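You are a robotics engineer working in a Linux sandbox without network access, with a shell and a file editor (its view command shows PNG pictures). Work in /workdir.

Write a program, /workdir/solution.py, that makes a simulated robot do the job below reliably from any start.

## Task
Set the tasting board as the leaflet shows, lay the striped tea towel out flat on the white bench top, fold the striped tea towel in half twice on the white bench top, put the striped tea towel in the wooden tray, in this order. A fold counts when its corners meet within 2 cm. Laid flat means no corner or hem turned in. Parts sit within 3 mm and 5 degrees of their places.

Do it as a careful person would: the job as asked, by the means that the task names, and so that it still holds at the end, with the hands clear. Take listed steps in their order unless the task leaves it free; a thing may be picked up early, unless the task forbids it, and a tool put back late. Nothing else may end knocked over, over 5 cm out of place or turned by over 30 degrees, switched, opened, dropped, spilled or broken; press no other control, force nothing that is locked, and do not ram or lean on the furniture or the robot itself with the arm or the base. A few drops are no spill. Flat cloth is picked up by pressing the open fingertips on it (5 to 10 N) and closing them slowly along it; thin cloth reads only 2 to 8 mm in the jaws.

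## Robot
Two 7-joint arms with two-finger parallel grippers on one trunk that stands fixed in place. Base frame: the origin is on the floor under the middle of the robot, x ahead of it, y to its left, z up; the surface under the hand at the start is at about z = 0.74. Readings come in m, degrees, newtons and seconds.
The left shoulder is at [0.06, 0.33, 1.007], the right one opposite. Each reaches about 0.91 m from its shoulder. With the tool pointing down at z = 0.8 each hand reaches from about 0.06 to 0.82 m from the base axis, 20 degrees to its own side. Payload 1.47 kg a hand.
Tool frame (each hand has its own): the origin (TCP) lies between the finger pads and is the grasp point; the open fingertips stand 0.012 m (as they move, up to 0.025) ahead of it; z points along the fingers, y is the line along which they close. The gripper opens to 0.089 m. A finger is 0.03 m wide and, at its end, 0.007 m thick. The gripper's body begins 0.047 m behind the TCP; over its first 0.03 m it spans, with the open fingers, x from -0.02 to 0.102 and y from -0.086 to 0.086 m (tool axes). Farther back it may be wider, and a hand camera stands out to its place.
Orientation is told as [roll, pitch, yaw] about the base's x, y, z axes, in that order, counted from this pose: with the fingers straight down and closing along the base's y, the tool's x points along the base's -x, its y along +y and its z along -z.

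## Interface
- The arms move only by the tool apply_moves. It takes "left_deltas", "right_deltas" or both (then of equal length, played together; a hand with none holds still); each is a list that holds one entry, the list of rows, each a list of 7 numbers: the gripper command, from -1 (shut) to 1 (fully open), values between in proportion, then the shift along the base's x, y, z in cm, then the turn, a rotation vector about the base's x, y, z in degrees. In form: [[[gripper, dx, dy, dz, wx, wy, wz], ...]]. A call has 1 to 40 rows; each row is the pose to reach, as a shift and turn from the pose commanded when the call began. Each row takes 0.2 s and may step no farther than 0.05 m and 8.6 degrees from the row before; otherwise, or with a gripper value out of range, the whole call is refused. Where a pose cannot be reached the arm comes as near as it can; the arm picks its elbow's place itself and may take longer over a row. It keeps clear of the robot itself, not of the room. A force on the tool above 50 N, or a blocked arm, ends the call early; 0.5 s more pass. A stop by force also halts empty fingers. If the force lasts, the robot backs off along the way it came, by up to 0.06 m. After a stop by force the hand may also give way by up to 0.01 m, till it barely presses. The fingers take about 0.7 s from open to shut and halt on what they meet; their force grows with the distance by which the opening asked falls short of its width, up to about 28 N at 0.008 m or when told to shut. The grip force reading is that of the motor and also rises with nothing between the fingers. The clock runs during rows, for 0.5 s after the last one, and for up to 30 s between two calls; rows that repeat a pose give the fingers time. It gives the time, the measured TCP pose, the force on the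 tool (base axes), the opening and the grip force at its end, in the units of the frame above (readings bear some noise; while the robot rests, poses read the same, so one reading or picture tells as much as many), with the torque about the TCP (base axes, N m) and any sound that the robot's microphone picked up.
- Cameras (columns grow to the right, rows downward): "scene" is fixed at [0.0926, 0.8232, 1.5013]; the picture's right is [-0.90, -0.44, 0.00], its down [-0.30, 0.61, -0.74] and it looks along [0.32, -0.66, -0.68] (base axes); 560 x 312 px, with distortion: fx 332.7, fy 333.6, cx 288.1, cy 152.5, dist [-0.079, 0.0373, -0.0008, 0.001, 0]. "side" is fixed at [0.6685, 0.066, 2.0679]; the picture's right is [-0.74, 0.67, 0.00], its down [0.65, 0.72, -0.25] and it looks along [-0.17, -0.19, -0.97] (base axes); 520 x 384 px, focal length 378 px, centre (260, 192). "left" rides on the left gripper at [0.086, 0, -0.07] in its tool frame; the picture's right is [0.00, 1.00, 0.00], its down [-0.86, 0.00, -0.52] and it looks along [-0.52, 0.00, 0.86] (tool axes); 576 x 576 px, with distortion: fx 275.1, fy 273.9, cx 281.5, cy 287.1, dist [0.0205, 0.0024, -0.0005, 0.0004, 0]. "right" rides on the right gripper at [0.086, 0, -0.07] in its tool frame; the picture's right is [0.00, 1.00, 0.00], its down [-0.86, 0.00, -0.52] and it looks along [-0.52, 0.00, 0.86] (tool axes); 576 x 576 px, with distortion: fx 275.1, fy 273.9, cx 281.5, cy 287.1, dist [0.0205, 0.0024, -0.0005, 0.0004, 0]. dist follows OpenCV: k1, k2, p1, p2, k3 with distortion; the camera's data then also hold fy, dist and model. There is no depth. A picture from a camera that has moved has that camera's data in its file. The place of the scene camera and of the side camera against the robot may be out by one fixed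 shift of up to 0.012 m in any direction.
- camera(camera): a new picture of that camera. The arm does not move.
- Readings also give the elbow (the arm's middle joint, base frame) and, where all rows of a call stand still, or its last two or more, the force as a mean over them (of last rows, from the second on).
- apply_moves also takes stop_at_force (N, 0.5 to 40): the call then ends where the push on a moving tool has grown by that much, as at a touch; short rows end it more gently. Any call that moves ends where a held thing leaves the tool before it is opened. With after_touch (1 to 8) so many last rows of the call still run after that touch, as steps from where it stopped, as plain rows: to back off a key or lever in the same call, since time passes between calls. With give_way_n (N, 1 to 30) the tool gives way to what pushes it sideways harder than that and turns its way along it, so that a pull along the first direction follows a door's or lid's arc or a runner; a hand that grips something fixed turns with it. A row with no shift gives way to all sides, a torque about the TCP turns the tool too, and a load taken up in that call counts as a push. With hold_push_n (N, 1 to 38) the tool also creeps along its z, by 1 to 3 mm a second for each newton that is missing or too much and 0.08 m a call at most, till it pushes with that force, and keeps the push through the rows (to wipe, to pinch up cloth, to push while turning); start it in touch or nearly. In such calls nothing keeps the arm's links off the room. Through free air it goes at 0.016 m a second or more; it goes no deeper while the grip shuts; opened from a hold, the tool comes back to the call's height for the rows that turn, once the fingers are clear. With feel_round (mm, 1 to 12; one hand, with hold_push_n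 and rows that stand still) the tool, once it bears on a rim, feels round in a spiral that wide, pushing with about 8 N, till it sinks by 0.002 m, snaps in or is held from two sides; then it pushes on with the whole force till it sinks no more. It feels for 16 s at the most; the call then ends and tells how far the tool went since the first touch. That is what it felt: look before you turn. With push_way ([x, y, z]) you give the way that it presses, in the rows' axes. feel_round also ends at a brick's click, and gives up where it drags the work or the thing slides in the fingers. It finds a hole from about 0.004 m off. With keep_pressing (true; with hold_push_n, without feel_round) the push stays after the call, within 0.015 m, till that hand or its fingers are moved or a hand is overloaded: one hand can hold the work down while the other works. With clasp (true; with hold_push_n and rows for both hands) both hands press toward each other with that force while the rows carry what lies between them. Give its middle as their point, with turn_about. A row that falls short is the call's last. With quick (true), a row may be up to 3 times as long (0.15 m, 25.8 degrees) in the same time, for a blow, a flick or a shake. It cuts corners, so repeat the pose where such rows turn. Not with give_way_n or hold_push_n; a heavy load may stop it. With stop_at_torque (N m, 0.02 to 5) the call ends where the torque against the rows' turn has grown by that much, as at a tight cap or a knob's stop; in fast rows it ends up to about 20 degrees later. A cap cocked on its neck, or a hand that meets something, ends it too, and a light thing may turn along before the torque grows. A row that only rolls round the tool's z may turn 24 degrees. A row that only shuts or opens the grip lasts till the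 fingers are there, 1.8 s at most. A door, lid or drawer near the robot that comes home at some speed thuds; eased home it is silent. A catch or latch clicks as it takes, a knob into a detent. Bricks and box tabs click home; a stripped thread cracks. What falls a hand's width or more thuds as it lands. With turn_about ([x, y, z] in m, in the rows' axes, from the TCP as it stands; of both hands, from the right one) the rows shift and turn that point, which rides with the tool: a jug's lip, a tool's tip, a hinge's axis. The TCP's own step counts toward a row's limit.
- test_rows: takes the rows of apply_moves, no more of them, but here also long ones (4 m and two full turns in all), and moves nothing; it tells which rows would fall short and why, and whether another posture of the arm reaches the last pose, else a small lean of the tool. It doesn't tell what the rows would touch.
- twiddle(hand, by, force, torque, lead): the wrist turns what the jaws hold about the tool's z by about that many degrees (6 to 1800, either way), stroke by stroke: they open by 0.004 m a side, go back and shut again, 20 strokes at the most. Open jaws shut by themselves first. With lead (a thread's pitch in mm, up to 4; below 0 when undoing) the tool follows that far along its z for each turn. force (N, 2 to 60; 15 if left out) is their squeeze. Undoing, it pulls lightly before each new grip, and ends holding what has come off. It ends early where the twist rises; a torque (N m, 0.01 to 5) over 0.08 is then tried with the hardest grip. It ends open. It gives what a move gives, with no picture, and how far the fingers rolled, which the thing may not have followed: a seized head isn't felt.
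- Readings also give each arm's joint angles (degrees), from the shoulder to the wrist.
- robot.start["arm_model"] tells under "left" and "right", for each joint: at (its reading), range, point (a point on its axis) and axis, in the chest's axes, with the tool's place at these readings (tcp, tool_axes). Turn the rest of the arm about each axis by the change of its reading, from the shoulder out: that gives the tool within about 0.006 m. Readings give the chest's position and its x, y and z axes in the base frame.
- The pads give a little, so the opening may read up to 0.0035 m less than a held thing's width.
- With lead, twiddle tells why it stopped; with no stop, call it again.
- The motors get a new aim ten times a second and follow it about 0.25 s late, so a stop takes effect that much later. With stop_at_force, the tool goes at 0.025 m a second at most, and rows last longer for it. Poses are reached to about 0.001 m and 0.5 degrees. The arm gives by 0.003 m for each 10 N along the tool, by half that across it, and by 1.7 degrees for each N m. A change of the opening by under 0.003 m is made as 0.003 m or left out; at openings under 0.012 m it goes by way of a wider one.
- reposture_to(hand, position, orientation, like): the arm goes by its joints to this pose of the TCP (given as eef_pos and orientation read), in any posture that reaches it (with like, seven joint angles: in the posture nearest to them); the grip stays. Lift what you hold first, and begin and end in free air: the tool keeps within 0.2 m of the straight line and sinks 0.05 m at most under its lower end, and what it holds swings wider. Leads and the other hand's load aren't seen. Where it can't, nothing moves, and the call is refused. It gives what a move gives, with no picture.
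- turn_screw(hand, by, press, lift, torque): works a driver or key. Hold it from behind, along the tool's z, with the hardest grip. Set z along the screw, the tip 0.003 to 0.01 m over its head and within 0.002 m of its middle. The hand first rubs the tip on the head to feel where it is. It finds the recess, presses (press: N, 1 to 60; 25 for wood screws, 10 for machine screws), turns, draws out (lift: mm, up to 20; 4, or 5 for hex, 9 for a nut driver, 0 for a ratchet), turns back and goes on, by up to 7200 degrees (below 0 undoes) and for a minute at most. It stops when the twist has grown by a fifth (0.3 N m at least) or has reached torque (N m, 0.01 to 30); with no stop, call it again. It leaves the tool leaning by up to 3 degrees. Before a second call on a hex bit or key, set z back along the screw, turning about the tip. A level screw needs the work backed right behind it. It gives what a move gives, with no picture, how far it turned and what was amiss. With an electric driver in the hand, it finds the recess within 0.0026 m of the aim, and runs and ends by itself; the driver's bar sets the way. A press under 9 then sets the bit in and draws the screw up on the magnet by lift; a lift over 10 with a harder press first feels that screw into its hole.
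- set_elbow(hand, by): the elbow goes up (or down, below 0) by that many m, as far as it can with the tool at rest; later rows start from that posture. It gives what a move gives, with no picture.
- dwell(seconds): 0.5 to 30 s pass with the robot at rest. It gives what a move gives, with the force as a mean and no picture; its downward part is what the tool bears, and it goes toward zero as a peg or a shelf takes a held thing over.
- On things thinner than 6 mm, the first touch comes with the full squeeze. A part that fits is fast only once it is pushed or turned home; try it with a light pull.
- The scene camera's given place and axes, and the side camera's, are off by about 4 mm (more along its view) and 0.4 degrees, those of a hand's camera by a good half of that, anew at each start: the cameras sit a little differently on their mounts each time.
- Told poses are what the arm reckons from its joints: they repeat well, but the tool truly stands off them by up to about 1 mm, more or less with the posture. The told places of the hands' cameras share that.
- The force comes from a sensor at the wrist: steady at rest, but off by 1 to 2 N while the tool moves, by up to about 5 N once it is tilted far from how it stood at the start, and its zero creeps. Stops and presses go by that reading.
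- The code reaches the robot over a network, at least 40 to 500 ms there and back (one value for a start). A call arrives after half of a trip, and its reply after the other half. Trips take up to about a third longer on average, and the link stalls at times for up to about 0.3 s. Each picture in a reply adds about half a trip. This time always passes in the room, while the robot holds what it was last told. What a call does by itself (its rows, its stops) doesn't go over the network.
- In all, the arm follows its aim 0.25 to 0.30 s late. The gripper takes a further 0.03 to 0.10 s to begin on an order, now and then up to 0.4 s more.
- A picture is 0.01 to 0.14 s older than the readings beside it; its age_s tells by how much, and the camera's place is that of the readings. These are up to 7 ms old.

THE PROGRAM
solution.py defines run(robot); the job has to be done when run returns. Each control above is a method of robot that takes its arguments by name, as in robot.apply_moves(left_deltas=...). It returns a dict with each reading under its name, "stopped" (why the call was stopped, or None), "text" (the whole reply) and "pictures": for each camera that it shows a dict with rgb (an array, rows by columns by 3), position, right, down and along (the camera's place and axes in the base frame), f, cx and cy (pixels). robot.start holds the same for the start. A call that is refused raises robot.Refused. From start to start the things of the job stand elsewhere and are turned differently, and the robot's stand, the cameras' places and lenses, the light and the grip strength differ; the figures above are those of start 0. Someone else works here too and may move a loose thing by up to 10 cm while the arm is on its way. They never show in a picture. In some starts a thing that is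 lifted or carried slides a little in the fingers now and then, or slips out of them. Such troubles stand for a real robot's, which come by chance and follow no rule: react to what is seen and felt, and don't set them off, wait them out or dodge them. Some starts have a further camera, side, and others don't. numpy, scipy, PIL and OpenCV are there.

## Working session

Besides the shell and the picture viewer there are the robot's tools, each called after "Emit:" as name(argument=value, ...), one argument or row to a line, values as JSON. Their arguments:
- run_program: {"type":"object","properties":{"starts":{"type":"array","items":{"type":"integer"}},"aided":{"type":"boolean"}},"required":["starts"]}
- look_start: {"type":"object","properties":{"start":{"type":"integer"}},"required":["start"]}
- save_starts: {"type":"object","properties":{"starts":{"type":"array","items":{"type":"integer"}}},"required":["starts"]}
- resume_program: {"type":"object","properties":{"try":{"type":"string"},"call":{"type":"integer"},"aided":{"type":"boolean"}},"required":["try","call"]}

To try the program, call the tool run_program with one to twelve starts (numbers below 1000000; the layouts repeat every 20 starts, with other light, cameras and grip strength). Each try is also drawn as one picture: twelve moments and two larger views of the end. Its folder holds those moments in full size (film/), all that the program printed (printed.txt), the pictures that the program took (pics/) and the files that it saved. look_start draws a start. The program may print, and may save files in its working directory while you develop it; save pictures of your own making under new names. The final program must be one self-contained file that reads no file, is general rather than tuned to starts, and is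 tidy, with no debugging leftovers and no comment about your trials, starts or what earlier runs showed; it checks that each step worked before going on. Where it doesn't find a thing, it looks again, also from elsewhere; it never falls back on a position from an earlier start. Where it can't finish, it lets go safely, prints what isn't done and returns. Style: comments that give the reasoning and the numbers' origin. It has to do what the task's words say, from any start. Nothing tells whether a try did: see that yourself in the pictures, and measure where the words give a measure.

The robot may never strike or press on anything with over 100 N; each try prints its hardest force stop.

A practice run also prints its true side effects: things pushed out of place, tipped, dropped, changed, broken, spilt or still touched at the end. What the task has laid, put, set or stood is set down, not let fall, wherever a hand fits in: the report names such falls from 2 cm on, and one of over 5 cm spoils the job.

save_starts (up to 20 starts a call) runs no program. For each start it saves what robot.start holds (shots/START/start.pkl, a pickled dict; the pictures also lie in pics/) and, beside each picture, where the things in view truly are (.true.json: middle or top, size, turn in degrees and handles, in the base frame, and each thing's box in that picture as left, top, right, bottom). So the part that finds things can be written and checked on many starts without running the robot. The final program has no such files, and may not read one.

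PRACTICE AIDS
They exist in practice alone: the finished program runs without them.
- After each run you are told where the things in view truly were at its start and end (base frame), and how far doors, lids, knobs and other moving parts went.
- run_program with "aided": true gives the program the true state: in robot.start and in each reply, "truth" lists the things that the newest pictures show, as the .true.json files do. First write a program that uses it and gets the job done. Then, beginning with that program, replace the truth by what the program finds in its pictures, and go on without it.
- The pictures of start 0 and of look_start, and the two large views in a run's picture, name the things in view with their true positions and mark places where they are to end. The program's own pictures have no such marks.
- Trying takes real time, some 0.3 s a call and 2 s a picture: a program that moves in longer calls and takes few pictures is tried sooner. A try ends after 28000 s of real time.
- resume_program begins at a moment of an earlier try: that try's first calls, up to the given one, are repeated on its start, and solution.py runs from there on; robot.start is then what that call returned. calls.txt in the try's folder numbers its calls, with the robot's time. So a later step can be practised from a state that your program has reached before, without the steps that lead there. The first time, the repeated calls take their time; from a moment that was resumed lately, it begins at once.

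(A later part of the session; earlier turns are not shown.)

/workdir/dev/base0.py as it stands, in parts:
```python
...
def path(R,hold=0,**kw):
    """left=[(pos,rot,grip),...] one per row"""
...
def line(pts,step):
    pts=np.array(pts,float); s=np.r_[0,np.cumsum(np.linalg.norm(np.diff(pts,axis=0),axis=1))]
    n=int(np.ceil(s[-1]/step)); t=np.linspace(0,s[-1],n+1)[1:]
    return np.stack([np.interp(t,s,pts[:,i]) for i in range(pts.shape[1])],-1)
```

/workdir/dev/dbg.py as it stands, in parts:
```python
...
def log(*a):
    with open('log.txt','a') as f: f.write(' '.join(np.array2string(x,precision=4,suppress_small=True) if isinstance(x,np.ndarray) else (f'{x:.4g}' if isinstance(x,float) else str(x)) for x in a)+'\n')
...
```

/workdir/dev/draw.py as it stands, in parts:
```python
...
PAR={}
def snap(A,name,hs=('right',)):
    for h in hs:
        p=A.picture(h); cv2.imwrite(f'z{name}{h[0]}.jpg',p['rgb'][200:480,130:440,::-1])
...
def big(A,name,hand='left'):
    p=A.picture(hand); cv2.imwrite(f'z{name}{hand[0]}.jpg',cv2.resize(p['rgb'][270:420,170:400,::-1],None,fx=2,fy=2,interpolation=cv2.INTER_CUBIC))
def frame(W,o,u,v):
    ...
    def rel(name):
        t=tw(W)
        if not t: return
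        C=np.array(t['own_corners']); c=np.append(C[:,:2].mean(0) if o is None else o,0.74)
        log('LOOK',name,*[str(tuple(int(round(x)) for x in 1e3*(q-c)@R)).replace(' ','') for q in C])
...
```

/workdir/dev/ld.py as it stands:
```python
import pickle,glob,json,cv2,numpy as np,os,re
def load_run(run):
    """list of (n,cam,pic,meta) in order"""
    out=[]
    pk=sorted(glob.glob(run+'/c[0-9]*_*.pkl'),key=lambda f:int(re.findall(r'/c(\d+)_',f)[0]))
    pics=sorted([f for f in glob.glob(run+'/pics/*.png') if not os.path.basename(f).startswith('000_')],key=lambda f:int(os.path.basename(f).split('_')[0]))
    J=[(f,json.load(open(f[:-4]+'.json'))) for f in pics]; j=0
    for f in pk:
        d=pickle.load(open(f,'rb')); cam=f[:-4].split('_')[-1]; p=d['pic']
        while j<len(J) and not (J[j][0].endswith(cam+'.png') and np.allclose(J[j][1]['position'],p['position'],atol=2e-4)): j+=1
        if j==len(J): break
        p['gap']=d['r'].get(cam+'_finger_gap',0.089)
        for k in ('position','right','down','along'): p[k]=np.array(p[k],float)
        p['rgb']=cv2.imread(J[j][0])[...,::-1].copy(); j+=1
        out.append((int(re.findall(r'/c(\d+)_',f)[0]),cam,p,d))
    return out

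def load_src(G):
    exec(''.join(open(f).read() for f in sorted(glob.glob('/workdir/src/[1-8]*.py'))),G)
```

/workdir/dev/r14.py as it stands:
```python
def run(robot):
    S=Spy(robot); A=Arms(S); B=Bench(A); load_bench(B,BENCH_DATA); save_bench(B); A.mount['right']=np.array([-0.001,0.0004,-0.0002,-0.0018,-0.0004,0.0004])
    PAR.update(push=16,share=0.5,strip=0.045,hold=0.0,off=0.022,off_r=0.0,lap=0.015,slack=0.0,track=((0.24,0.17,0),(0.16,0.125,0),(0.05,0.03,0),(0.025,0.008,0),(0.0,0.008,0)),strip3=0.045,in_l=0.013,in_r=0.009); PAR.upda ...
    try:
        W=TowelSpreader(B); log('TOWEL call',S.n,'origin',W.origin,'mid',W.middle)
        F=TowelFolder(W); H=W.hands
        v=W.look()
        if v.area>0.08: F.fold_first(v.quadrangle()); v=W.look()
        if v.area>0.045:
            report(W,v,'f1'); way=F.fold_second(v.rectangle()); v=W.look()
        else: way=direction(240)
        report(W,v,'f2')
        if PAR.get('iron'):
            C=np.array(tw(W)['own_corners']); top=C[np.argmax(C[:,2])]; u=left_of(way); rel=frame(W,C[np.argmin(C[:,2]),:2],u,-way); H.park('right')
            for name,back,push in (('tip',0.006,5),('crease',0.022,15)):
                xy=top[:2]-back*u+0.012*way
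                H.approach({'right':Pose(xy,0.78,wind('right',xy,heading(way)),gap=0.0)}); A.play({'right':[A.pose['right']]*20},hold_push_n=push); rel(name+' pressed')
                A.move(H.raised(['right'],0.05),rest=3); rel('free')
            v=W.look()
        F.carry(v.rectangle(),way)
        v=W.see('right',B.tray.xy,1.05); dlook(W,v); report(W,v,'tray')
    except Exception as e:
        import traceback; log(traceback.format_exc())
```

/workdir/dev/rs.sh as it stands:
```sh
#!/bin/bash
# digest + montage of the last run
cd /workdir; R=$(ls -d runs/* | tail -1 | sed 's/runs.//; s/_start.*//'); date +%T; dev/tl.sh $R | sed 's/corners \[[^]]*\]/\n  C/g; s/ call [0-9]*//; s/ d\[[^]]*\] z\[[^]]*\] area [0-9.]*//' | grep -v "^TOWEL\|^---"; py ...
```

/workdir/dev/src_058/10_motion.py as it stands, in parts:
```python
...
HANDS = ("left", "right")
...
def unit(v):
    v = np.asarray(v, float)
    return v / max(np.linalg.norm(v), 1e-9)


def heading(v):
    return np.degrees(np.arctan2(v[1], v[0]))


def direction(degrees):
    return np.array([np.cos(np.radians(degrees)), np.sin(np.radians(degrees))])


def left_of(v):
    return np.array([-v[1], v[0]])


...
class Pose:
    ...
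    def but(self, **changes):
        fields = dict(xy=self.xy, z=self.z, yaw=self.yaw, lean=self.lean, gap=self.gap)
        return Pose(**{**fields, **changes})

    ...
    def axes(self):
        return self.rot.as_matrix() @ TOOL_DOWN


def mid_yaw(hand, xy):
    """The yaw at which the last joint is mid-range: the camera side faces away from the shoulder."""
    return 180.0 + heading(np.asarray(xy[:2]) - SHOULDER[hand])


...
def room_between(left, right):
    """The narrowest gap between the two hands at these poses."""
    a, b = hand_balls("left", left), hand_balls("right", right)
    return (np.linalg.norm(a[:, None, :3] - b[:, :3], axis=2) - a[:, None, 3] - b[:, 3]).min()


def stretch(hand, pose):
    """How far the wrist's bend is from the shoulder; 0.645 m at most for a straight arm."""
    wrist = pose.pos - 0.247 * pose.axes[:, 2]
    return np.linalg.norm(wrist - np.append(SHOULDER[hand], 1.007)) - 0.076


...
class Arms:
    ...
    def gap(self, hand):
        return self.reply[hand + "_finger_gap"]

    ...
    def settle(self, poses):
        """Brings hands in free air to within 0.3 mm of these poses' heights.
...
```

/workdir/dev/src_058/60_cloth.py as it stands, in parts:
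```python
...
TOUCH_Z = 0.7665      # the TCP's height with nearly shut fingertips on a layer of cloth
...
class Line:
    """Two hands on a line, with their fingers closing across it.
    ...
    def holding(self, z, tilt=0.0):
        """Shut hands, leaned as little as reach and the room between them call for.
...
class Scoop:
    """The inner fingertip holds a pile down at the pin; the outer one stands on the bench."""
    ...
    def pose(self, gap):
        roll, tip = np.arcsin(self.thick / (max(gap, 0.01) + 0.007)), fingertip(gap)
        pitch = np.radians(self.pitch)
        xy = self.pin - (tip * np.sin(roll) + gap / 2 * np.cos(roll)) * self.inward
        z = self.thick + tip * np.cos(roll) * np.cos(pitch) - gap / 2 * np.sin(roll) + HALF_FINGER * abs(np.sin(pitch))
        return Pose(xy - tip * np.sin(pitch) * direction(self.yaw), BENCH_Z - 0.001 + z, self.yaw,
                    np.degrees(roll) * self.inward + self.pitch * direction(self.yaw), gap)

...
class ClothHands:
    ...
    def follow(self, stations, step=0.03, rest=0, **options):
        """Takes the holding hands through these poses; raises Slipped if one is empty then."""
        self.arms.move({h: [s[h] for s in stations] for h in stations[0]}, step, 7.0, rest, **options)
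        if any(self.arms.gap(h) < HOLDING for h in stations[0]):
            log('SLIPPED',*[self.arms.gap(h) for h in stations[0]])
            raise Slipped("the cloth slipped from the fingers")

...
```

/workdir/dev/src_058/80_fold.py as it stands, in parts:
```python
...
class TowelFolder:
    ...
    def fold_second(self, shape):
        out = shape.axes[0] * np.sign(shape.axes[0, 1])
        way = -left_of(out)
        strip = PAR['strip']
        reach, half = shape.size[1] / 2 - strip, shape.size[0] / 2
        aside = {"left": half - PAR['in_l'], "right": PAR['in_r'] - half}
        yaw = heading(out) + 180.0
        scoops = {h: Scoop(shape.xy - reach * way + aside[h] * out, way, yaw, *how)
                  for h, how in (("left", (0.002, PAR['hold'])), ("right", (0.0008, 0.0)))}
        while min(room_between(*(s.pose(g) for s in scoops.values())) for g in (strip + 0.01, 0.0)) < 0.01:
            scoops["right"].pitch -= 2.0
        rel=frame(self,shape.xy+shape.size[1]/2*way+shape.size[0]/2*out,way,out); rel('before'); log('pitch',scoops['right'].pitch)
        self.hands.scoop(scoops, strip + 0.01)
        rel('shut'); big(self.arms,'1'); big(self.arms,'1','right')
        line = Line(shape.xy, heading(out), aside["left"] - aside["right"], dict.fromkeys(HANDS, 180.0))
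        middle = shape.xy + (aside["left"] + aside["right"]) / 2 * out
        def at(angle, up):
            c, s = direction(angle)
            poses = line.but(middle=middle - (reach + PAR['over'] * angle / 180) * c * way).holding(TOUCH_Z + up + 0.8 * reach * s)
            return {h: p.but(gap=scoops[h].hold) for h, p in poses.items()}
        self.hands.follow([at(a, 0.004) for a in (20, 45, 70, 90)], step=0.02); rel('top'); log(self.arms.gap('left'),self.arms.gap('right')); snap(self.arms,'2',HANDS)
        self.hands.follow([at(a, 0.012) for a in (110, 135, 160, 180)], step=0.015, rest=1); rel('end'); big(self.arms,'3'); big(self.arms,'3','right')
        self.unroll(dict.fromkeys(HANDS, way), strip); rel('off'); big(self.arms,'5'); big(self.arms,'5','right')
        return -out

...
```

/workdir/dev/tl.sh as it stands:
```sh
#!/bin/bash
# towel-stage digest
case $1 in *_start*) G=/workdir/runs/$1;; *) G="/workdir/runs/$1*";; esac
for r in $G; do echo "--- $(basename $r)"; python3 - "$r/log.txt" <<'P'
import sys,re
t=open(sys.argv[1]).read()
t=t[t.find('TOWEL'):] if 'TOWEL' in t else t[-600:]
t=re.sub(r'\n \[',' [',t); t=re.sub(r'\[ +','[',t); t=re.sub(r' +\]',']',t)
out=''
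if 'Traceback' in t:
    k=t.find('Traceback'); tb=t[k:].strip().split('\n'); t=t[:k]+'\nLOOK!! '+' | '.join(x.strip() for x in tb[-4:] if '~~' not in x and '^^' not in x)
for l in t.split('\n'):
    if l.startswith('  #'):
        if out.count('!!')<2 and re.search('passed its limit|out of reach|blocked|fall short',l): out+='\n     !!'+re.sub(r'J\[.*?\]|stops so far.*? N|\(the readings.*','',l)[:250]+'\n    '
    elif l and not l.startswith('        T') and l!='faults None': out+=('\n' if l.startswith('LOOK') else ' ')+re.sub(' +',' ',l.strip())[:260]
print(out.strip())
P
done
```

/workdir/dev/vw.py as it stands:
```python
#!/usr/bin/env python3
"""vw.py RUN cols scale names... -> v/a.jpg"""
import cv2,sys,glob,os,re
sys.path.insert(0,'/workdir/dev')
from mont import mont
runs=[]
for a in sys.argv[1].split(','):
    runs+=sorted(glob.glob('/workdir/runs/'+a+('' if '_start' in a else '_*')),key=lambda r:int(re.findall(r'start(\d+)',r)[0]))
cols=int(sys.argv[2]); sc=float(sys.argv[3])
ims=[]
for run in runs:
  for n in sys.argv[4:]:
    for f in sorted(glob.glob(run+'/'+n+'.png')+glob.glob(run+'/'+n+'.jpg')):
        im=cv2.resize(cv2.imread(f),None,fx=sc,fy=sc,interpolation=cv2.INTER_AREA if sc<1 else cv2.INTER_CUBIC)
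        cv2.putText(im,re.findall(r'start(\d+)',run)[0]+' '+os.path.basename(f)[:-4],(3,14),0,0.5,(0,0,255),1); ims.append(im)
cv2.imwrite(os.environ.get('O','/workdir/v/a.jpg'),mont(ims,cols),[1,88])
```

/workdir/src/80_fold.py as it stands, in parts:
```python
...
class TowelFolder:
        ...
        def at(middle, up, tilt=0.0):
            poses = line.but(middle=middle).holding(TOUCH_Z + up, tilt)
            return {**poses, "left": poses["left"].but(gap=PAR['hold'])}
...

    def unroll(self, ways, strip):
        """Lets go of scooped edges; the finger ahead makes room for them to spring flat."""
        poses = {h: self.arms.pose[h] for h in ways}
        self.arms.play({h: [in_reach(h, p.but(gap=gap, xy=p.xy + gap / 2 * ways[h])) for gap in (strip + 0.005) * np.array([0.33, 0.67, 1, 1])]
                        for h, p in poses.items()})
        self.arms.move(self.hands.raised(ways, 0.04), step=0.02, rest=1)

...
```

View /workdir/v/a.jpg

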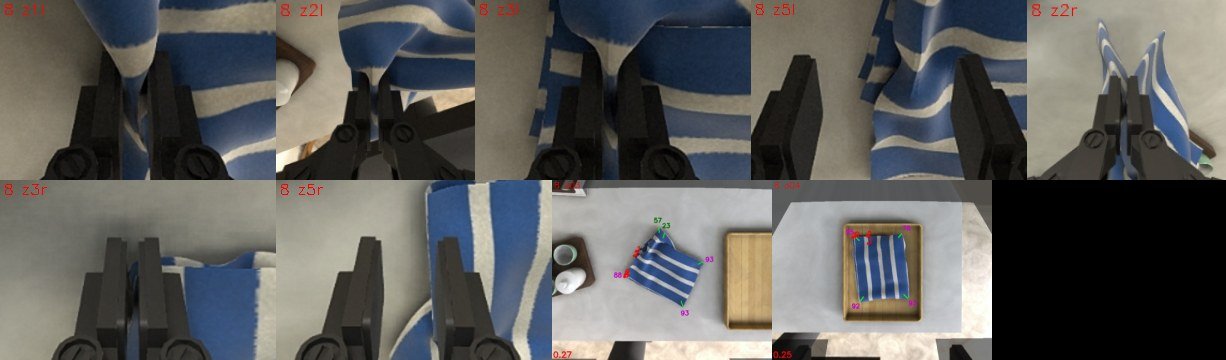

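```bash
cd /workdir && for r in runs/049_*; do dev/tl.sh $(basename $r) | awk '/FLAT/{f=1} /^---/{print} f' | sed 's/corners \[[^]]*\]/\n   C/g; s/ call [0-9]*//; s/ d\[[^]]*\] z\[[^]]*\] area [0-9.]*//; s/touch[^e]*edge/edge/' | awk '/RES f1/{g=1} /^---/{print} g' | cut -c1-150; done; cat dev/r9.py | head -70
```

```text
--- 049_start0
LOOK 14 open 0.51 top 0.755 RES f1 pairs 5 4 all 297 fit [195. 287.] box [201. 294.] 
   C (124,-76,2) (-128,75,-3) (-124,76,-3) (128,-73,2) edge [2.25 2.25 2.5] edge [-5. -4.75 -4.75] pinched 0.0035 0.0035 
   C (1,4,-1) (-1,0,-7) (-3,1,-1) (2,-5,11) 
   C (1,4,-1) (-1,1,-8) (-1,3,-1) (2,-9,10) 
   C (5,1,-2) (-14,2,-2) (-14,0,0) (23,-4,4)
LOOK 15 open 0.28 top 0.762 RES f2 pairs 17 3 all 33 fit [150. 199.] box [157. 209.] 
   C (5,2,-2) (-12,3,-2) (-12,1,0) (20,-5,4) pinched 0.0038 
   C (1,6,-3) (-13,2,-1) (-4,-8,2) (15,-1,3) 
   C (3,-1,-12) (1,5,0) (2,9,18) (-7,-14,-6) 
   C (5,10,0) (-5,2,0) (-2,-13,1) (2,0,-1)
LOOK 16 open 0.27 top 0.775 RES tray pairs 10 15 all 23 fit [152. 202.] box [158. 209.] 
   C (5,10,0) (-5,3,1) (-2,-12,1) (2,0,-1)
--- 049_start1
LOOK 13 open 0.51 top 0.754 RES f1 pairs 4 3 all 296 fit [195. 289.] box [199. 292.] 
   C (127,-73,2) (-126,75,-1) (-128,75,-1) (126,-75,-1) edge [0.75 1.25 1.25] edge [-6.175 -3.125 -2.75] pinched 0.002 0.0045 
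   C (9,-3,5) (-8,3,6) (-1,2,-6) (-1,-2,-5) 
   C (7,-3,5) (-7,2,5) (1,2,-6) (0,-1,-6) 
   C (12,-2,0) (-3,-3,3) (-7,4,-1) (-2,0,-1)
LOOK 14 open 0.27 top 0.763 RES f2 pairs 14 9 all 20 fit [134. 194.] box [138. 201.] 
   C (12,-2,0) (-3,-3,3) (-7,4,-1) (-2,0,-1) pinched 0.0059 
   C (11,0,-1) (2,-9,4) (-9,6,-2) (-3,2,-2) 
   C (9,-18,-4) (-14,9,13) (-1,14,-4) (7,-6,-4) 
   C (5,1,-3) (-14,-10,4) (5,5,-1) (4,3,-2)
LOOK 15 open 0.25 top 0.775 RES tray pairs 2 25 all 25 fit [147. 193.] box [152. 198.] 
   C (5,1,-3) (-13,-10,4) (5,6,-1) (4,3,-2)
--- 049_start10
--- 049_start11
LOOK 7 open 0.51 top 0.752 RES f1 pairs 4 3 all 297 fit [193. 289.] box [197. 292.] 
   C (-130,73,0) (127,-74,0) (129,-73,1) (-127,75,0) edge [0.25 0.25 0.5] edge [-2.5 -2.25 -2.] pinched 0.0032 0.0044 
   C (-8,1,-10) (13,-13,-8) (16,-2,8) (-21,14,8) 
   C (-12,6,-9) (15,-12,-7) (23,-8,8) (-26,14,8) 
   C (-9,2,-1) (-5,-2,-1) (16,-2,0) (-1,0,3)
LOOK 8 open 0.27 top 0.761 RES f2 pairs 7 21 all 25 fit [142. 194.] box [144. 202.] 
   C (-9,2,-1) (-5,-2,-1) (16,-2,0) (-3,0,3) pinched 0.0068 
   C (-10,5,-2) (-6,0,-2) (15,0,-1) (1,-5,3) 
   C (-2,12,-1) (-3,7,-2) (7,-12,-1) (-3,-7,2) 
   C (-1,7,0) (-2,4,-1) (4,2,-2) (-2,-14,3)
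LOOK 9 open 0.25 top 0.776 RES tray pairs 21 7 all 21 fit [142. 195.] box [152. 202.] 
   C (-1,8,0) (-2,5,-1) (4,2,-2) (-1,-13,3)
--- 049_start2
LOOK 17 open 0.52 top 0.754 RES f1 pairs 6 4 all 299 fit [196. 292.] box [200. 299.] 
   C (-131,73,0) (127,-72,-1) (130,-73,1) (-125,72,0) edge [1.25 1.5 1.5] edge [-15.475 -5.5 -3.25] pinched 0.0021 0.0051 
   C (-6,4,-8) (14,2,5) (6,-6,4) (-13,0,-2) 
   C (-7,8,-7) (16,2,5) (5,-10,2) (-15,2,-2) 
   C (-13,3,-1) (11,2,-2) (17,-1,-2) (-14,-5,5)
LOOK 18 open 0.27 top 0.766 RES f2 pairs 11 7 all 32 fit [144. 199.] box [146. 209.] 
   C (-13,4,-1) (11,3,-3) (17,0,-3) (-14,-5,5) pinched 0.0045 
   C (-14,4,-1) (10,5,-2) (17,2,-2) (-12,-10,5) 
   C (13,4,-5) (-8,-13,-4) (-12,-24,5) (8,34,6) 
   C (27,5,-4) (-7,1,-4) (-26,-3,0) (5,-2,7)
LOOK 19 open 0.24 top 0.778 RES tray pairs 25 20 all 54 fit [149. 190.] box [154. 198.] 
   C (27,5,-3) (-7,1,-3) (-26,-3,0) (5,-2,6)
--- 049_start3
LOOK 10 open 0.51 top 0.755 RES f1 pairs 3 10 all 301 fit [195. 292.] box [199. 296.] 
   C (-126,79,-1) (122,-75,5) (130,-79,-1) (-126,76,-2) edge [0. 1.25 1.5] edge [1.75 3. 3.25] pinched 0.0029 0.0029 
   C (-21,12,3) (14,-15,5) (8,-2,-4) (-2,6,-3) 
   C (-22,12,2) (15,-18,3) (11,-3,-5) (-3,8,-2) 
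   C (-3,-1,5) (6,-6,-3) (-1,2,-2) (-2,3,0)
LOOK 11 open 0.27 top 0.755 RES f2 pairs 9 11 all 12 fit [143. 193.] box [146. 203.] 
   C (2,-1,7) (5,-6,-3) (-3,2,-2) (-4,3,0) pinched 0.0041 
   C (5,-5,6) (3,-4,-3) (-3,4,-2) (-3,4,0) 
   C (-1,-4,6) (-2,-5,-3) (1,6,-3) (1,3,-1) 
   C (3,-17,6) (-4,8,-4) (-2,15,-2) (3,-5,-2)
LOOK 12 open 0.26 top 0.771 RES tray pairs 14 8 all 32 fit [151. 195.] box [159. 201.] 
   C (3,-16,6) (-4,7,-4) (-2,15,-2) (3,-5,-2)
--- 049_start4
LOOK 9 open 0.52 top 0.755 RES f1 pairs 17 6 all 297 fit [195. 288.] box [199. 292.] 
   C (129,-77,-5) (-127,70,-5) (-127,74,0) (125,-68,9) edge [6.5 6.75 7.] edge [-6.75 -5.75 -4.] pinched 0 0.0023 pinched 0.0029 
   C (5,-27,-25) (9,20,23) (-19,37,21) (6,-31,-19) 
   C (-13,-9,-34) (19,9,31) (-14,25,31) (9,-25,-28) 
   C (-37,-3,0) (36,5,-1) (31,5,2) (-31,-7,-1)
LOOK 10 open 0.29 top 0.759 RES f2 pairs 7 5 all 72 fit [161. 212.] box [166. 228.] 
   C (-36,-2,1) (36,5,-1) (32,5,2) (-31,-7,-1) pinched 0.0043 
   C (-35,-4,0) (36,6,-1) (31,5,2) (-30,-8,-1) 
   C (-18,31,-8) (20,-35,1) (19,-22,15) (-19,24,-9) 
   C (-19,36,0) (19,-32,-2) (21,-37,3) (-20,32,-2)
LOOK 11 open 0.3 top 0.769 RES tray pairs 4 7 all 84 fit [158. 215.] box [180. 230.] 
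   C (-20,36,1) (19,-31,-1) (21,-37,3) (-21,33,-1)
--- 049_start5
--- 049_start6
--- 049_start7
LOOK 6 open 0.51 top 0.758 RES f1 pairs 2 20 all 298 fit [195. 291.] box [198. 294.] 
   C (-126,75,-4) (120,-71,12) (130,-78,-4) (-125,73,-5) edge [3. 3.25 3.5] edge [-5. -4.75 -4.5] pinched 0.0027 0.0021 
   C (-18,20,11) (9,-22,-4) (0,-7,-17) (9,11,11) 
   C (-22,20,14) (12,-24,-8) (3,-8,-19) (6,11,14) 
   C (8,3,5) (-4,-10,-2) (-18,-1,-2) (14,6,-2)
LOOK 7 open 0.28 top 0.767 RES f2 pairs 10 17 all 33 fit [141. 200.] box [157. 214.] 
   C (8,3,5) (-4,-10,-2) (-18,0,-2) (14,6,-2) pinched 0.0084 
   C (8,3,4) (-5,-9,-2) (-18,1,-2) (14,6,-2) 
   C (7,-7,4) (-8,2,-1) (-10,18,-1) (12,-12,-1) 
   C (5,-13,4) (-7,7,-2) (-9,20,-2) (10,-13,-1)
LOOK 8 open 0.28 top 0.769 RES tray pairs 7 13 all 38 fit [156. 201.] box [168. 209.] 
   C (6,-14,5) (-6,7,-2) (-9,20,-2) (10,-13,-1)
--- 049_start8
--- 049_start9
LOOK 9 open 0.51 top 0.752 RES f1 pairs 5 4 all 295 fit [193. 287.] box [198. 292.] 
   C (126,-76,-1) (-128,74,-1) (-125,76,0) (127,-72,1) edge [2.25 2.75 3.] edge [-11.65 -7.5 -1.75] pinched 0 0.002 pinched 0.0016 
   C (11,-33,-34) (3,18,33) (-26,46,31) (11,-30,-29) 
   C (-13,-13,-44) (21,0,40) (-8,29,38) (-1,-17,-33) 
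   C (-41,4,3) (38,-4,-2) (26,1,-2) (-24,-1,-1)
LOOK 10 open 0.29 top 0.763 RES f2 pairs 20 12 all 78 fit [152. 204.] box [164. 219.] 
   C (-41,3,3) (37,-3,-2) (25,0,-2) (-22,-1,-1) pinched 0.0064 
   C (-39,0,3) (37,1,-2) (24,2,-2) (-21,-2,-1) 
   C (-15,34,-8) (16,-25,12) (10,-20,9) (-11,12,-14) 
   C (-17,34,4) (17,-31,-1) (15,-22,-1) (-15,20,-1)
LOOK 11 open 0.27 top 0.779 RES tray pairs 15 8 all 72 fit [148. 210.] box [165. 224.] 
   C (-17,34,4) (16,-30,-1) (14,-23,-1) (-15,20,-1)
def tipped(line,tip,up,way,roll):
    out={}
    for h,p in line.but(middle=tip).holding(TOUCH_Z+up).items():
        p=p.but(lean=p.lean-roll*way); p=p.but(xy=p.xy+0.025*np.sin(np.radians(roll))*way)
        out[h]=p.but(z=p.z+BENCH_Z+0.002+up-hand_points(p.but(gap=0.004))[:,2].min())
    return out
def edge_at(A,hand,spot,out,name):
    pic=A.picture(hand); s=np.arange(-0.04,0.025,0.00025); u=np.arange(-0.06,0.06,0.00025)
    P=spot+s[:,None,None]*out+u[None,:,None]*left_of(out)
    uv=project(pic,np.dstack([P,np.full(P.shape[:2],BENCH_Z+0.002)])).astype(np.float32)
    c=cv2.remap(balanced(pic),uv[...,0],uv[...,1],cv2.INTER_LINEAR)
    cv2.imwrite(f'z{name}.jpg',np.clip(c[::-1,:,::-1]*220,0,255).astype(np.uint8))
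    blue=c[...,2]>1.45*c[...,0]; ok=(blue[:60].mean(0)>0.9)&(abs(u)<0.032)
    e=s[len(s)-1-np.argmax(blue[::-1],0)][ok]; log('edge',hand[0],np.percentile(e,(10,50,90))); return np.median(e)
def fold1(F,off):
    C=np.array(tw(F.spreader)['own_corners'])[:,:2]; m=C.mean(0); corners=np.array(sorted(C,key=lambda c:heading(c-m)))
    near_right, far_right, far_left, near_left = corners
    left, right = (near_left + far_left) / 2, (near_right + far_right) / 2
    line = Line((left + right) / 2-off*left_of(unit(left-right)), heading(left - right), dist(left, right) - 2 * FROM_ACROSS, dict.fromkeys(HANDS, 0.0))
    F.hands.pinch(F.plan_line(line, PAR['gap1'])); snap(F.arms,'0',('left',))
    F.hands.follow([line.holding(0.82), line.holding(0.985)], step=0.025, rest=1); log('hang1'); dhang(F)
    line = line.but(heading=150.0); way = direction(line.heading + 90.0)
    F.lay_folded(lambda xy, z: line.but(middle=xy).holding(z), F.spreader.origin + (0.18, 0.21) + 0.085 * way, way, 0.197+off, 0.0)
def grip2(F,shape):
    A,H=F.arms,F.hands; P=PAR
    along=shape.axes[0]*np.sign(shape.axes[0,0]); hem=shape.xy+shape.size[0]/2*along; spine=shape.xy-shape.size[0]/2*along
    H.park('right'); yaw=wind('left',hem,heading(along)+180)
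    over=Pose(hem-0.075*along,0.86,yaw,gap=P['gap2'])
    F.bench.travel({'left':over},rest=2)
    hem=hem+edge_at(A,'left',hem,along,'e0')*along
    p=Pose(hem+(0.015-P['ov1'])*along,TOUCH_Z,yaw,gap=P['gap1u'])
    A.move({'left':[p.but(z=0.82),p.but(z=p.z+0.008)]},step=0.025,rest=1); H.gather({'left':p}); dhang(F)
    p=A.pose['left']; q=p.but(xy=p.xy-P['d']*along)
    A.move({'left':[p.but(z=p.z+P['up']),q.but(z=p.z+P['up']),q.but(z=p.z+0.006)]},step=0.01); log('back'); dhang(F); snap(A,'0',('left',))
    A.grip({'left':0.03}); q=A.pose['left']
    A.move({'left':[q.but(xy=q.xy+0.012*along,z=q.z+0.01),q.but(xy=q.xy+0.012*along,z=0.83),over]},step=0.025,rest=2); log('let go'); dhang(F)
    hem=hem+edge_at(A,'left',hem,along,'e1')*along
    a,b=hem+(0.015-P['ov'])*along,spine-(0.015-P['ovr'])*along
    line=Line((a+b)/2,heading(along),dist(a,b),{"left":180.0,"right":0.0})
    poses=F.plan_line(line,P['gap2']); log('leans',poses['left'].lean,poses['right'].lean); A.move({'left':poses['left'].but(z=0.86)}); H.approach(poses); snap(A,'1',('left',))
    H.gather(poses); dhang(F.spreader); snap(A,'2',('left',))
    H.follow([line.holding(0.82),line.holding(0.915)],step=0.02,rest=1); log('up'); dhang(F.spreader); snap(A,'3',('left',))
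    return line
def lay2(F,line,end,way,roll,brush,L=0.122,low=0.006,drag=0.01):
    H=F.hands; x0=drag+L-0.03
    H.follow([tipped(line,end-(x0+brush)*way,L+0.015,way,0)],step=0.025,rest=3); log('hang'); dhang(F.spreader)
    H.follow([tipped(line,end-x0*way,L-0.03,way,0)],step=0.015); log('brushed'); dhang(F.spreader)
    H.follow([tipped(line,end-b*way,u,way,r) for b,u,r in ((drag+0.025,0.03,0.8*roll),(drag,low,roll),(0,low,roll))],step=0.02,rest=1); log('lay',roll,drag); dhang(F.spreader)
def run(robot):
    S=Spy(robot); A=Arms(S); B=Bench(A); load_bench(B,BENCH_DATA); save_bench(B); A.mount['right']=np.array([-0.001,0.0004,-0.0002,-0.0018,-0.0004,0.0004])
    PAR.update(low=0.007,open=0.035,gap1=0.05,gap2=0.05,ov=0.006,ovr=0.012); PAR.update(EXP)
    try:
        W=TowelSpreader(B); log('TOWEL call',S.n,'origin',W.origin,'mid',W.middle)
        F=TowelFolder(W); H=W.hands
        if PAR.get('off1') is not None: fold1(F,PAR['off1'])
        v=W.look(); report(W,v,'f1'); log(PAR)
        line=grip2(F,v.rectangle()).but(heading=90.0); way=direction(0); end=W.origin+(0.3,0.19)
        lay2(F,line,end,way,30,0.1)
        A.grip({h:0.02 for h in HANDS}); log('open')
        A.move({h:[A.pose[h].but(xy=A.pose[h].xy+0.03*way,z=A.pose[h].z+0.02),A.pose[h].but(xy=A.pose[h].xy+0.03*way,z=A.pose[h].z+0.08)] for h in HANDS},step=0.015)
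        A.move({h:A.pose[h].but(lean=(0,0),z=0.9) for h in HANDS})
        v=W.look(); report(W,v,'f2')
    except Exception as e:
        import traceback; log(traceback.format_exc())
```

```bash
cd /workdir && mkdir -p dev/src_059 && cp src/*.py dev/src_059/ && cp dev/src_058/80_fold.py src/ && python3 - <<'P'
s=open('src/80_fold.py').read()
a=s.index('        def at(angle, up):'); b=s.index('        self.unroll(dict.fromkeys')
s=s[:a]+'''        def at(share, up):
            poses = line.but(middle=middle + share * reach * way).holding(TOUCH_Z + up)
            return {h: p.but(xy=p.xy - 0.025 * p.axes[:2, 2], gap=scoops[h].hold) for h, p in poses.items()}
        self.hands.follow([at(*s) for s in PAR['arc'][:3]], step=0.02); rel('top'); log(self.arms.gap('left'),self.arms.gap('right')); snap(self.arms,'2',HANDS)
        self.hands.follow([at(*s) for s in PAR['arc'][3:]], step=0.015, rest=1); rel('end'); big(self.arms,'3'); big(self.arms,'3','right')
'''+s[b:]
s=s.replace('''        left, right = (near_left + far_left) / 2, (near_right + far_right) / 2
''','''        along = unit(far_left + far_right - near_left - near_right)
        left = (near_left + far_left) / 2 + (PAR['shift'] + PAR['skew']) * along
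        right = (near_right + far_right) / 2 + (PAR['shift'] - PAR['skew']) * along
''')
open('src/80_fold.py','w').write(s)
s=open('dev/r14.py').read()
a=s.index('hold=0.0,off'); b=s.index('strip3=')
s=s[:a]+"hold=0.013,shift=0.002,skew=0.003,arc=((-0.92,0.025),(-0.66,0.055),(-0.3,0.07),(0.05,0.065),(0.34,0.04),(0.5,0.018),(0.58,0.012),(0.72,0.012)),"+s[b:]
open('dev/r14.py','w').write(s)
P
echo "EXP={}" > dev/_p.py; ./mk.sh dev/draw.py dev/_bench.py dev/_p.py dev/r14.py
```

```text
(no output)
```

Emit:
resume_program(
  try="032_start8",
  call=175,
  aided=true,
)

```text
start 8: the program ran to its end; ended at 594 s after 57 calls; force stops 0; side effects: none; picture: runs/060_start8/film.png
truly, at the start (base frame, m): tasting board middle [0.524, 0.118, 0.749], turned 106.0 degrees; brewing cup middle [0.497, 0.322, 0.768], turned -82.0 degrees; china lid middle [0.433, 0.419, 0.754], turned 178.0 degrees; tasting bowl middle [0.361, 0.05, 0.759], turned -70.0 degrees; tasting bowl middle [0.383, 0.283, 0.759], turned 55.0 degrees; tasting bowl middle [0.608, 0.324, 0.759], turned -44.0 degrees; striped tea towel middle [0.513, -0.127, 0.759], its own corners [[0.415, -0.148, 0.741], [0.499, -0.173, 0.741], [0.575, -0.02, 0.742], [0.468, -0.05, 0.741]], 21% lying open; white bench top top [0.646, -0.11, 0.74], turned -90.0 degrees; towel tray top [0.486, -0.47, 0.745], turned -90.0 degrees; leaflet middle [0.84, 0.258, 0.873], turned -93.0 degrees
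truly, at the end (base frame, m): tasting board middle [0.523, 0.118, 0.749], turned 106.0 degrees; brewing cup middle [0.499, 0.073, 0.779], turned -79.0 degrees; china lid middle [0.499, 0.073, 0.814], turned -180.0 degrees; tasting bowl middle [0.546, 0.162, 0.771], turned -46.0 degrees; tasting bowl middle [0.567, 0.093, 0.771], turned -178.0 degrees; tasting bowl middle [0.479, 0.142, 0.771], turned 45.0 degrees; striped tea towel middle [0.571, -0.41, 0.762], its own corners [[0.664, -0.348, 0.741], [0.725, -0.343, 0.741], [0.622, -0.339, 0.755], [0.404, -0.467, 0.746]], 32% lying open; white bench top top [0.646, -0.11, 0.74], turned -90.0 degrees; towel tray top [0.486, -0.47, 0.745], turned -90.0 degrees; wooden tray middle [0.486, -0.47, 0.752], turned -90.0 degrees
```

```bash
cd /workdir && dev/rs.sh 5 0.6 'z[1235]l' 'z[235]r' 'o0[3-6]'
```

```text
16:47:01
LOOK 1 open 1.0 top 0.747 pinched 0.0029 0.0029 
  C (-96,83,13) (125,-56,-4) (112,-83,-5) (-143,56,-3) 
  C (-127,77,0) (128,-72,3) (127,-77,-1) (-128,71,-3)
LOOK 2 open 0.51 top 0.755 RES f1 pairs 8 7 all 296 fit [196. 292.] box [201. 296.] 
  C (-126,77,1) (128,-71,3) (127,-77,-1) (-128,71,-4)
LOOK before (-296,0,7) (-2,0,9) (0,-5,5) (-295,-6,2) pitch -10 down l t2.0 z-1.0 F14 s0.25 r t0.8 z-0.6 F14 s0.21 scooped 0.0125 0.0067
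LOOK shut (-256,-4,13) (-3,1,9) (-1,-5,5) (-253,-15,3)
LOOK top (-221,-11,60) (-4,2,9) (-2,-3,5) (-292,-43,1) 0.0136 0.0061
LOOK end (-81,-13,28) (-7,10,9) (-4,5,4) (-224,-124,1)
LOOK off (-57,-10,26) (-7,10,9) (-4,5,4) (-224,-124,1)
LOOK 3 open 0.35 top 0.769 RES f2 pairs 204 8 all 255 fit [195. 210.] box [201. 235.] 
  C (24,9,16) (77,1,-1) (77,-5,-6) (-178,-6,-9)
LOOK before (-19,17,26) (-71,29,9) (-73,24,4) (164,-70,1) down r t4.5 z-2.5 F12 s0.81 stop 0.0029 scooped 0.0029
LOOK shut (-22,17,12) (-54,28,9) (-56,23,4) (132,-68,1)
LOOK lifted (-10,17,18) (-31,28,13) (-28,25,9) (69,-70,179) 0.0029
LOOK hanging (-5,39,1) (-73,40,1) (24,30,8) (55,-110,188)
LOOK laid (-59,26,1) (-120,31,1) (-17,35,16) (196,-92,6)
LOOK off (-60,26,1) (-121,31,1) (-18,35,15) (200,-93,6)
LOOK 4 open 0.32 top 0.793 NOT WHOLE RES tray pairs 286 104 all 344 fit [141. 297.] box [151. 321.] 
  C (60,26,-5) (121,31,-5) (18,35,9) (-200,-93,0)
```

View /workdir/v/a.jpg

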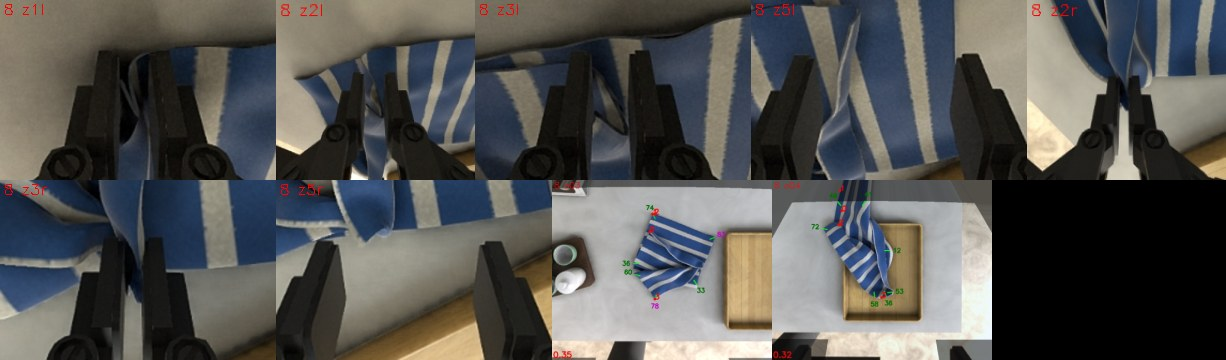

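```bash
cd /workdir && python3 - <<'P'
s=open('src/80_fold.py').read()
s=s.replace('''        along = unit(far_left + far_right - near_left - near_right)
        left = (near_left + far_left) / 2 + (PAR['shift'] + PAR['skew']) * along
        right = (near_right + far_right) / 2 + (PAR['shift'] - PAR['skew']) * along
''','''        left, right = (near_left + far_left) / 2, (near_right + far_right) / 2
''')
a=s.index('        line = Line(shape.xy, heading(out), aside'); b=s.index('    def unroll(')
s=s[:a]+'''        line = Line(shape.xy - reach * way, heading(out), aside["left"] - aside["right"], dict.fromkeys(HANDS, 180.0))
        def at(xy, up):
            poses = line.but(middle=xy).holding(TOUCH_Z + up)
            return {h: p.but(xy=p.xy - 0.025 * p.axes[:2, 2]) for h, p in poses.items()}
        self.hands.follow([at(line.middle + ahead * way, up) for ahead, up in ((0.005, 0.03), (0.06, 0.15), (0.08, 0.27))], step=0.025); rel('top'); log(self.arms.gap('left'),self.arms.gap('right')); snap(self.arms,'2',HANDS)
        origin = self.spreader.origin
        line.heading, way = 75.0, direction(-15.0)
        crease = origin + (max(0.22, 0.52 - origin[0]), 0.17)
        stations = [at(crease + ahead * way, up) for ahead, up in PAR['arc']]
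        self.hands.follow(stations[:1], step=0.025)
        self.arms.settle(stations[0]); rel=frame(self,crease-0.1475*way+0.098*left_of(way),way,left_of(way)); rel('hanging')
        self.hands.follow(stations[1:4], step=0.02, rest=1); rel('dragged'); snap(self.arms,'3',HANDS)
        self.hands.follow(stations[4:], step=0.017, rest=1); rel('end'); big(self.arms,'4'); big(self.arms,'4','right')
        self.unroll(dict.fromkeys(HANDS, -way), strip); rel('off'); big(self.arms,'5'); big(self.arms,'5','right')
        return -left_of(way)

'''+s[b:]
open('src/80_fold.py','w').write(s)
s=open('dev/r14.py').read()
a=s.index('hold=0.013,shift'); b=s.index('strip3=')
s=s[:a]+"hold=0.0,arc=((-0.21,0.265),(-0.145,0.215),(0.04,0.07),(0.073,0.055),(0.04,0.072),(0.0,0.078),(-0.04,0.068),(-0.07,0.042),(-0.085,0.014),(-0.095,0.012)),"+s[b:]
s=s.replace("direction(240)","direction(255)")
open('dev/r14.py','w').write(s)
P
./mk.sh dev/draw.py dev/_bench.py dev/_p.py dev/r14.py
```

```text
(no output)
```

Emit:
resume_program(
  try="032_start8",
  call=175,
  aided=true,
)

```text
start 8: the program ran to its end; ended at 605 s after 63 calls; force stops 0; side effects: none; picture: runs/061_start8/film.png
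truly, at the start (base frame, m): tasting board middle [0.524, 0.118, 0.749], turned 106.0 degrees; brewing cup middle [0.497, 0.322, 0.768], turned -82.0 degrees; china lid middle [0.433, 0.419, 0.754], turned 178.0 degrees; tasting bowl middle [0.361, 0.05, 0.759], turned -70.0 degrees; tasting bowl middle [0.383, 0.283, 0.759], turned 55.0 degrees; tasting bowl middle [0.608, 0.324, 0.759], turned -44.0 degrees; striped tea towel middle [0.513, -0.127, 0.759], its own corners [[0.415, -0.148, 0.741], [0.499, -0.173, 0.741], [0.575, -0.02, 0.742], [0.468, -0.05, 0.741]], 21% lying open; white bench top top [0.646, -0.11, 0.74], turned -90.0 degrees; towel tray top [0.486, -0.47, 0.745], turned -90.0 degrees; leaflet middle [0.84, 0.258, 0.873], turned -93.0 degrees
truly, at the end (base frame, m): tasting board middle [0.523, 0.118, 0.749], turned 106.0 degrees; brewing cup middle [0.499, 0.073, 0.779], turned -79.0 degrees; china lid middle [0.499, 0.073, 0.814], turned -180.0 degrees; tasting bowl middle [0.546, 0.162, 0.771], turned -46.0 degrees; tasting bowl middle [0.567, 0.093, 0.771], turned -178.0 degrees; tasting bowl middle [0.479, 0.142, 0.771], turned 45.0 degrees; striped tea towel middle [0.496, -0.476, 0.753], its own corners [[0.602, -0.429, 0.764], [0.575, -0.428, 0.746], [0.57, -0.389, 0.746], [0.592, -0.428, 0.746]], 26% lying open; white bench top top [0.646, -0.11, 0.74], turned -90.0 degrees; towel tray top [0.486, -0.47, 0.745], turned -90.0 degrees; wooden tray middle [0.486, -0.47, 0.752], turned -90.0 degrees
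```

```bash
cd /workdir && dev/rs.sh 5 0.6 'z[2345]l' 'z[2345]r' 'o0[3-6]'
```

```text
16:55:52
LOOK 1 open 1.0 top 0.747 pinched 0.0029 0.0029 
  C (-113,93,3) (127,-67,0) (119,-87,-1) (-133,60,-2) 
  C (-127,77,1) (128,-72,4) (126,-77,-1) (-128,73,-3)
LOOK 2 open 0.51 top 0.754 RES f1 pairs 6 7 all 296 fit [196. 291.] box [201. 296.] 
  C (-127,77,1) (128,-72,4) (126,-77,-1) (-128,73,-3)
LOOK before (-296,0,7) (-1,0,10) (0,-6,5) (-295,-4,3) pitch -10 down l t2.0 z-0.9 F13 s0.16 r t0.8 z-0.8 F14 s0.36 scooped 0.0081 0.0049
LOOK shut (-248,-4,15) (-4,1,10) (-2,-3,5) (-247,-8,6)
LOOK top (-174,1,273) (-148,-24,16) (-178,-41,5) (-174,-4,264) 0.0084 0.0049
LOOK hanging (-66,3,279) (-31,-15,24) (-65,-29,9) (-65,-1,270)
LOOK dragged (216,2,69) (10,-10,1) (-13,-38,1) (217,-1,60)
LOOK end (49,2,27) (9,-10,1) (-15,-39,1) (50,-2,18)
LOOK off (27,2,13) (8,-11,1) (-16,-41,1) (32,-1,5)
LOOK 3 open 0.29 top 0.763 RES f2 pairs 10 39 all 63 fit [152. 202.] box [169. 221.] 
  C (18,11,8) (-4,3,-4) (-35,-20,-4) (22,6,0)
LOOK before (-15,-14,13) (-2,5,1) (28,29,1) (-11,-20,5) down r t4.5 z-1.3 F13 s0.24 scooped 0.0075
LOOK shut (-14,-15,11) (-2,5,1) (26,29,1) (-9,-20,4)
LOOK lifted (-6,-3,18) (-2,-18,1) (4,26,39) (4,-6,17) 0.0032
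LOOK hanging (-25,-8,25) (12,-12,6) (7,26,45) (5,-4,25)
LOOK laid (-16,-10,23) (10,-10,6) (15,29,6) (-7,-10,6)
LOOK off (-17,-11,24) (10,-10,6) (15,29,6) (-7,-10,6)
LOOK 4 open 0.26 top 0.776 RES tray pairs 21 39 all 54 fit [166. 198.] box [176. 205.] 
  C (17,-11,13) (-10,-10,-5) (-15,29,-5) (7,-10,-5)
```

View /workdir/v/a.jpg

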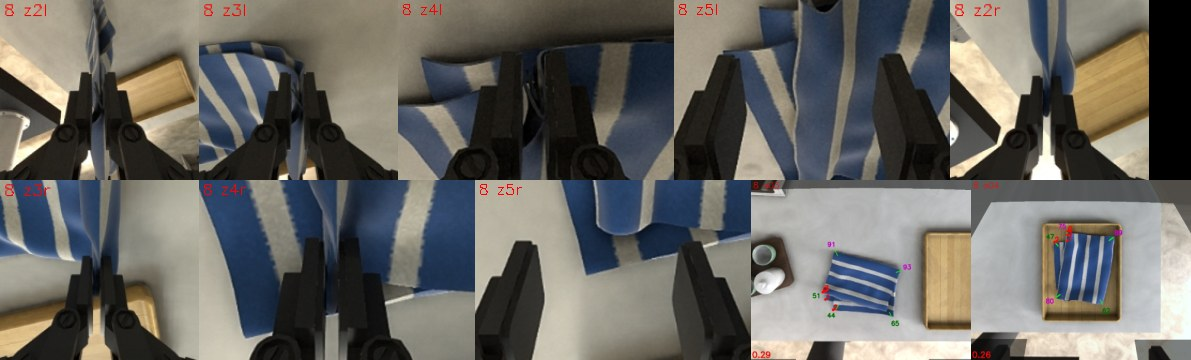

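```bash
cd /workdir && cat > dev/t_sep.py <<'P'
import sys; sys.path.insert(0,'/workdir/dev')
from ld import *
G={'PAR':{}}; load_src(G); globals().update({k:v for k,v in G.items() if k[0]!='_'})
for hd in (60,70):
  u,v=direction(hd-90),direction(hd)
  for in_l in (0.03,0.045,0.06):
    for flip in (180,0):
        out=[]
        for by in (-0.21,-0.11,-0.01):
            c=np.array([0.52,by-0.2475+0.195])
            L=Scoop(c-0.1*u+(0.098-in_l)*v,u,hd+180,0.002); R=Scoop(c-0.1*u-0.089*v,u,hd+flip,0.0008)
            while min(room_between(L.pose(g),R.pose(g)) for g in (0.055,0))<0.01 and abs(R.pitch)<45: R.pitch+=-2 if flip else 2
            p=R.pose(0.055); out.append(f"p{R.pitch:.0f} s{stretch('right',p):.2f} y{p.yaw-mid_yaw('right',p.xy):.0f} Ls{stretch('left',L.pose(0.01)):.2f}")
        print(hd,in_l,flip,' | '.join(out))
P
python3 dev/t_sep.py
```

```text
60 0.03 180 p-18 s0.18 y51 Ls0.52 | p-18 s0.20 y34 Ls0.45 | p-18 s0.24 y21 Ls0.38
60 0.03 0 p0 s0.23 y-130 Ls0.52 | p0 s0.26 y-147 Ls0.45 | p0 s0.32 y-160 Ls0.38
60 0.045 180 p-24 s0.17 y51 Ls0.53 | p-24 s0.18 y34 Ls0.45 | p-24 s0.22 y21 Ls0.39
60 0.045 0 p0 s0.23 y-130 Ls0.53 | p0 s0.26 y-147 Ls0.45 | p0 s0.32 y-160 Ls0.39
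60 0.06 180 p-28 s0.17 y51 Ls0.53 | p-28 s0.17 y34 Ls0.46 | p-28 s0.20 y21 Ls0.39
60 0.06 0 p8 s0.21 y-130 Ls0.53 | p8 s0.23 y-147 Ls0.46 | p8 s0.28 y-160 Ls0.39
70 0.03 180 p-18 s0.21 y66 Ls0.52 | p-18 s0.21 y49 Ls0.45 | p-18 s0.24 y34 Ls0.38
70 0.03 0 p0 s0.23 y-115 Ls0.52 | p0 s0.26 y-132 Ls0.45 | p0 s0.31 y-146 Ls0.38
70 0.045 180 p-24 s0.20 y66 Ls0.53 | p-24 s0.19 y49 Ls0.45 | p-24 s0.22 y34 Ls0.38
70 0.045 0 p0 s0.23 y-115 Ls0.53 | p0 s0.26 y-132 Ls0.45 | p0 s0.31 y-146 Ls0.38
70 0.06 180 p-28 s0.20 y67 Ls0.54 | p-28 s0.19 y49 Ls0.46 | p-28 s0.21 y35 Ls0.39
70 0.06 0 p8 s0.22 y-115 Ls0.54 | p8 s0.23 y-132 Ls0.46 | p8 s0.28 y-146 Ls0.39
```

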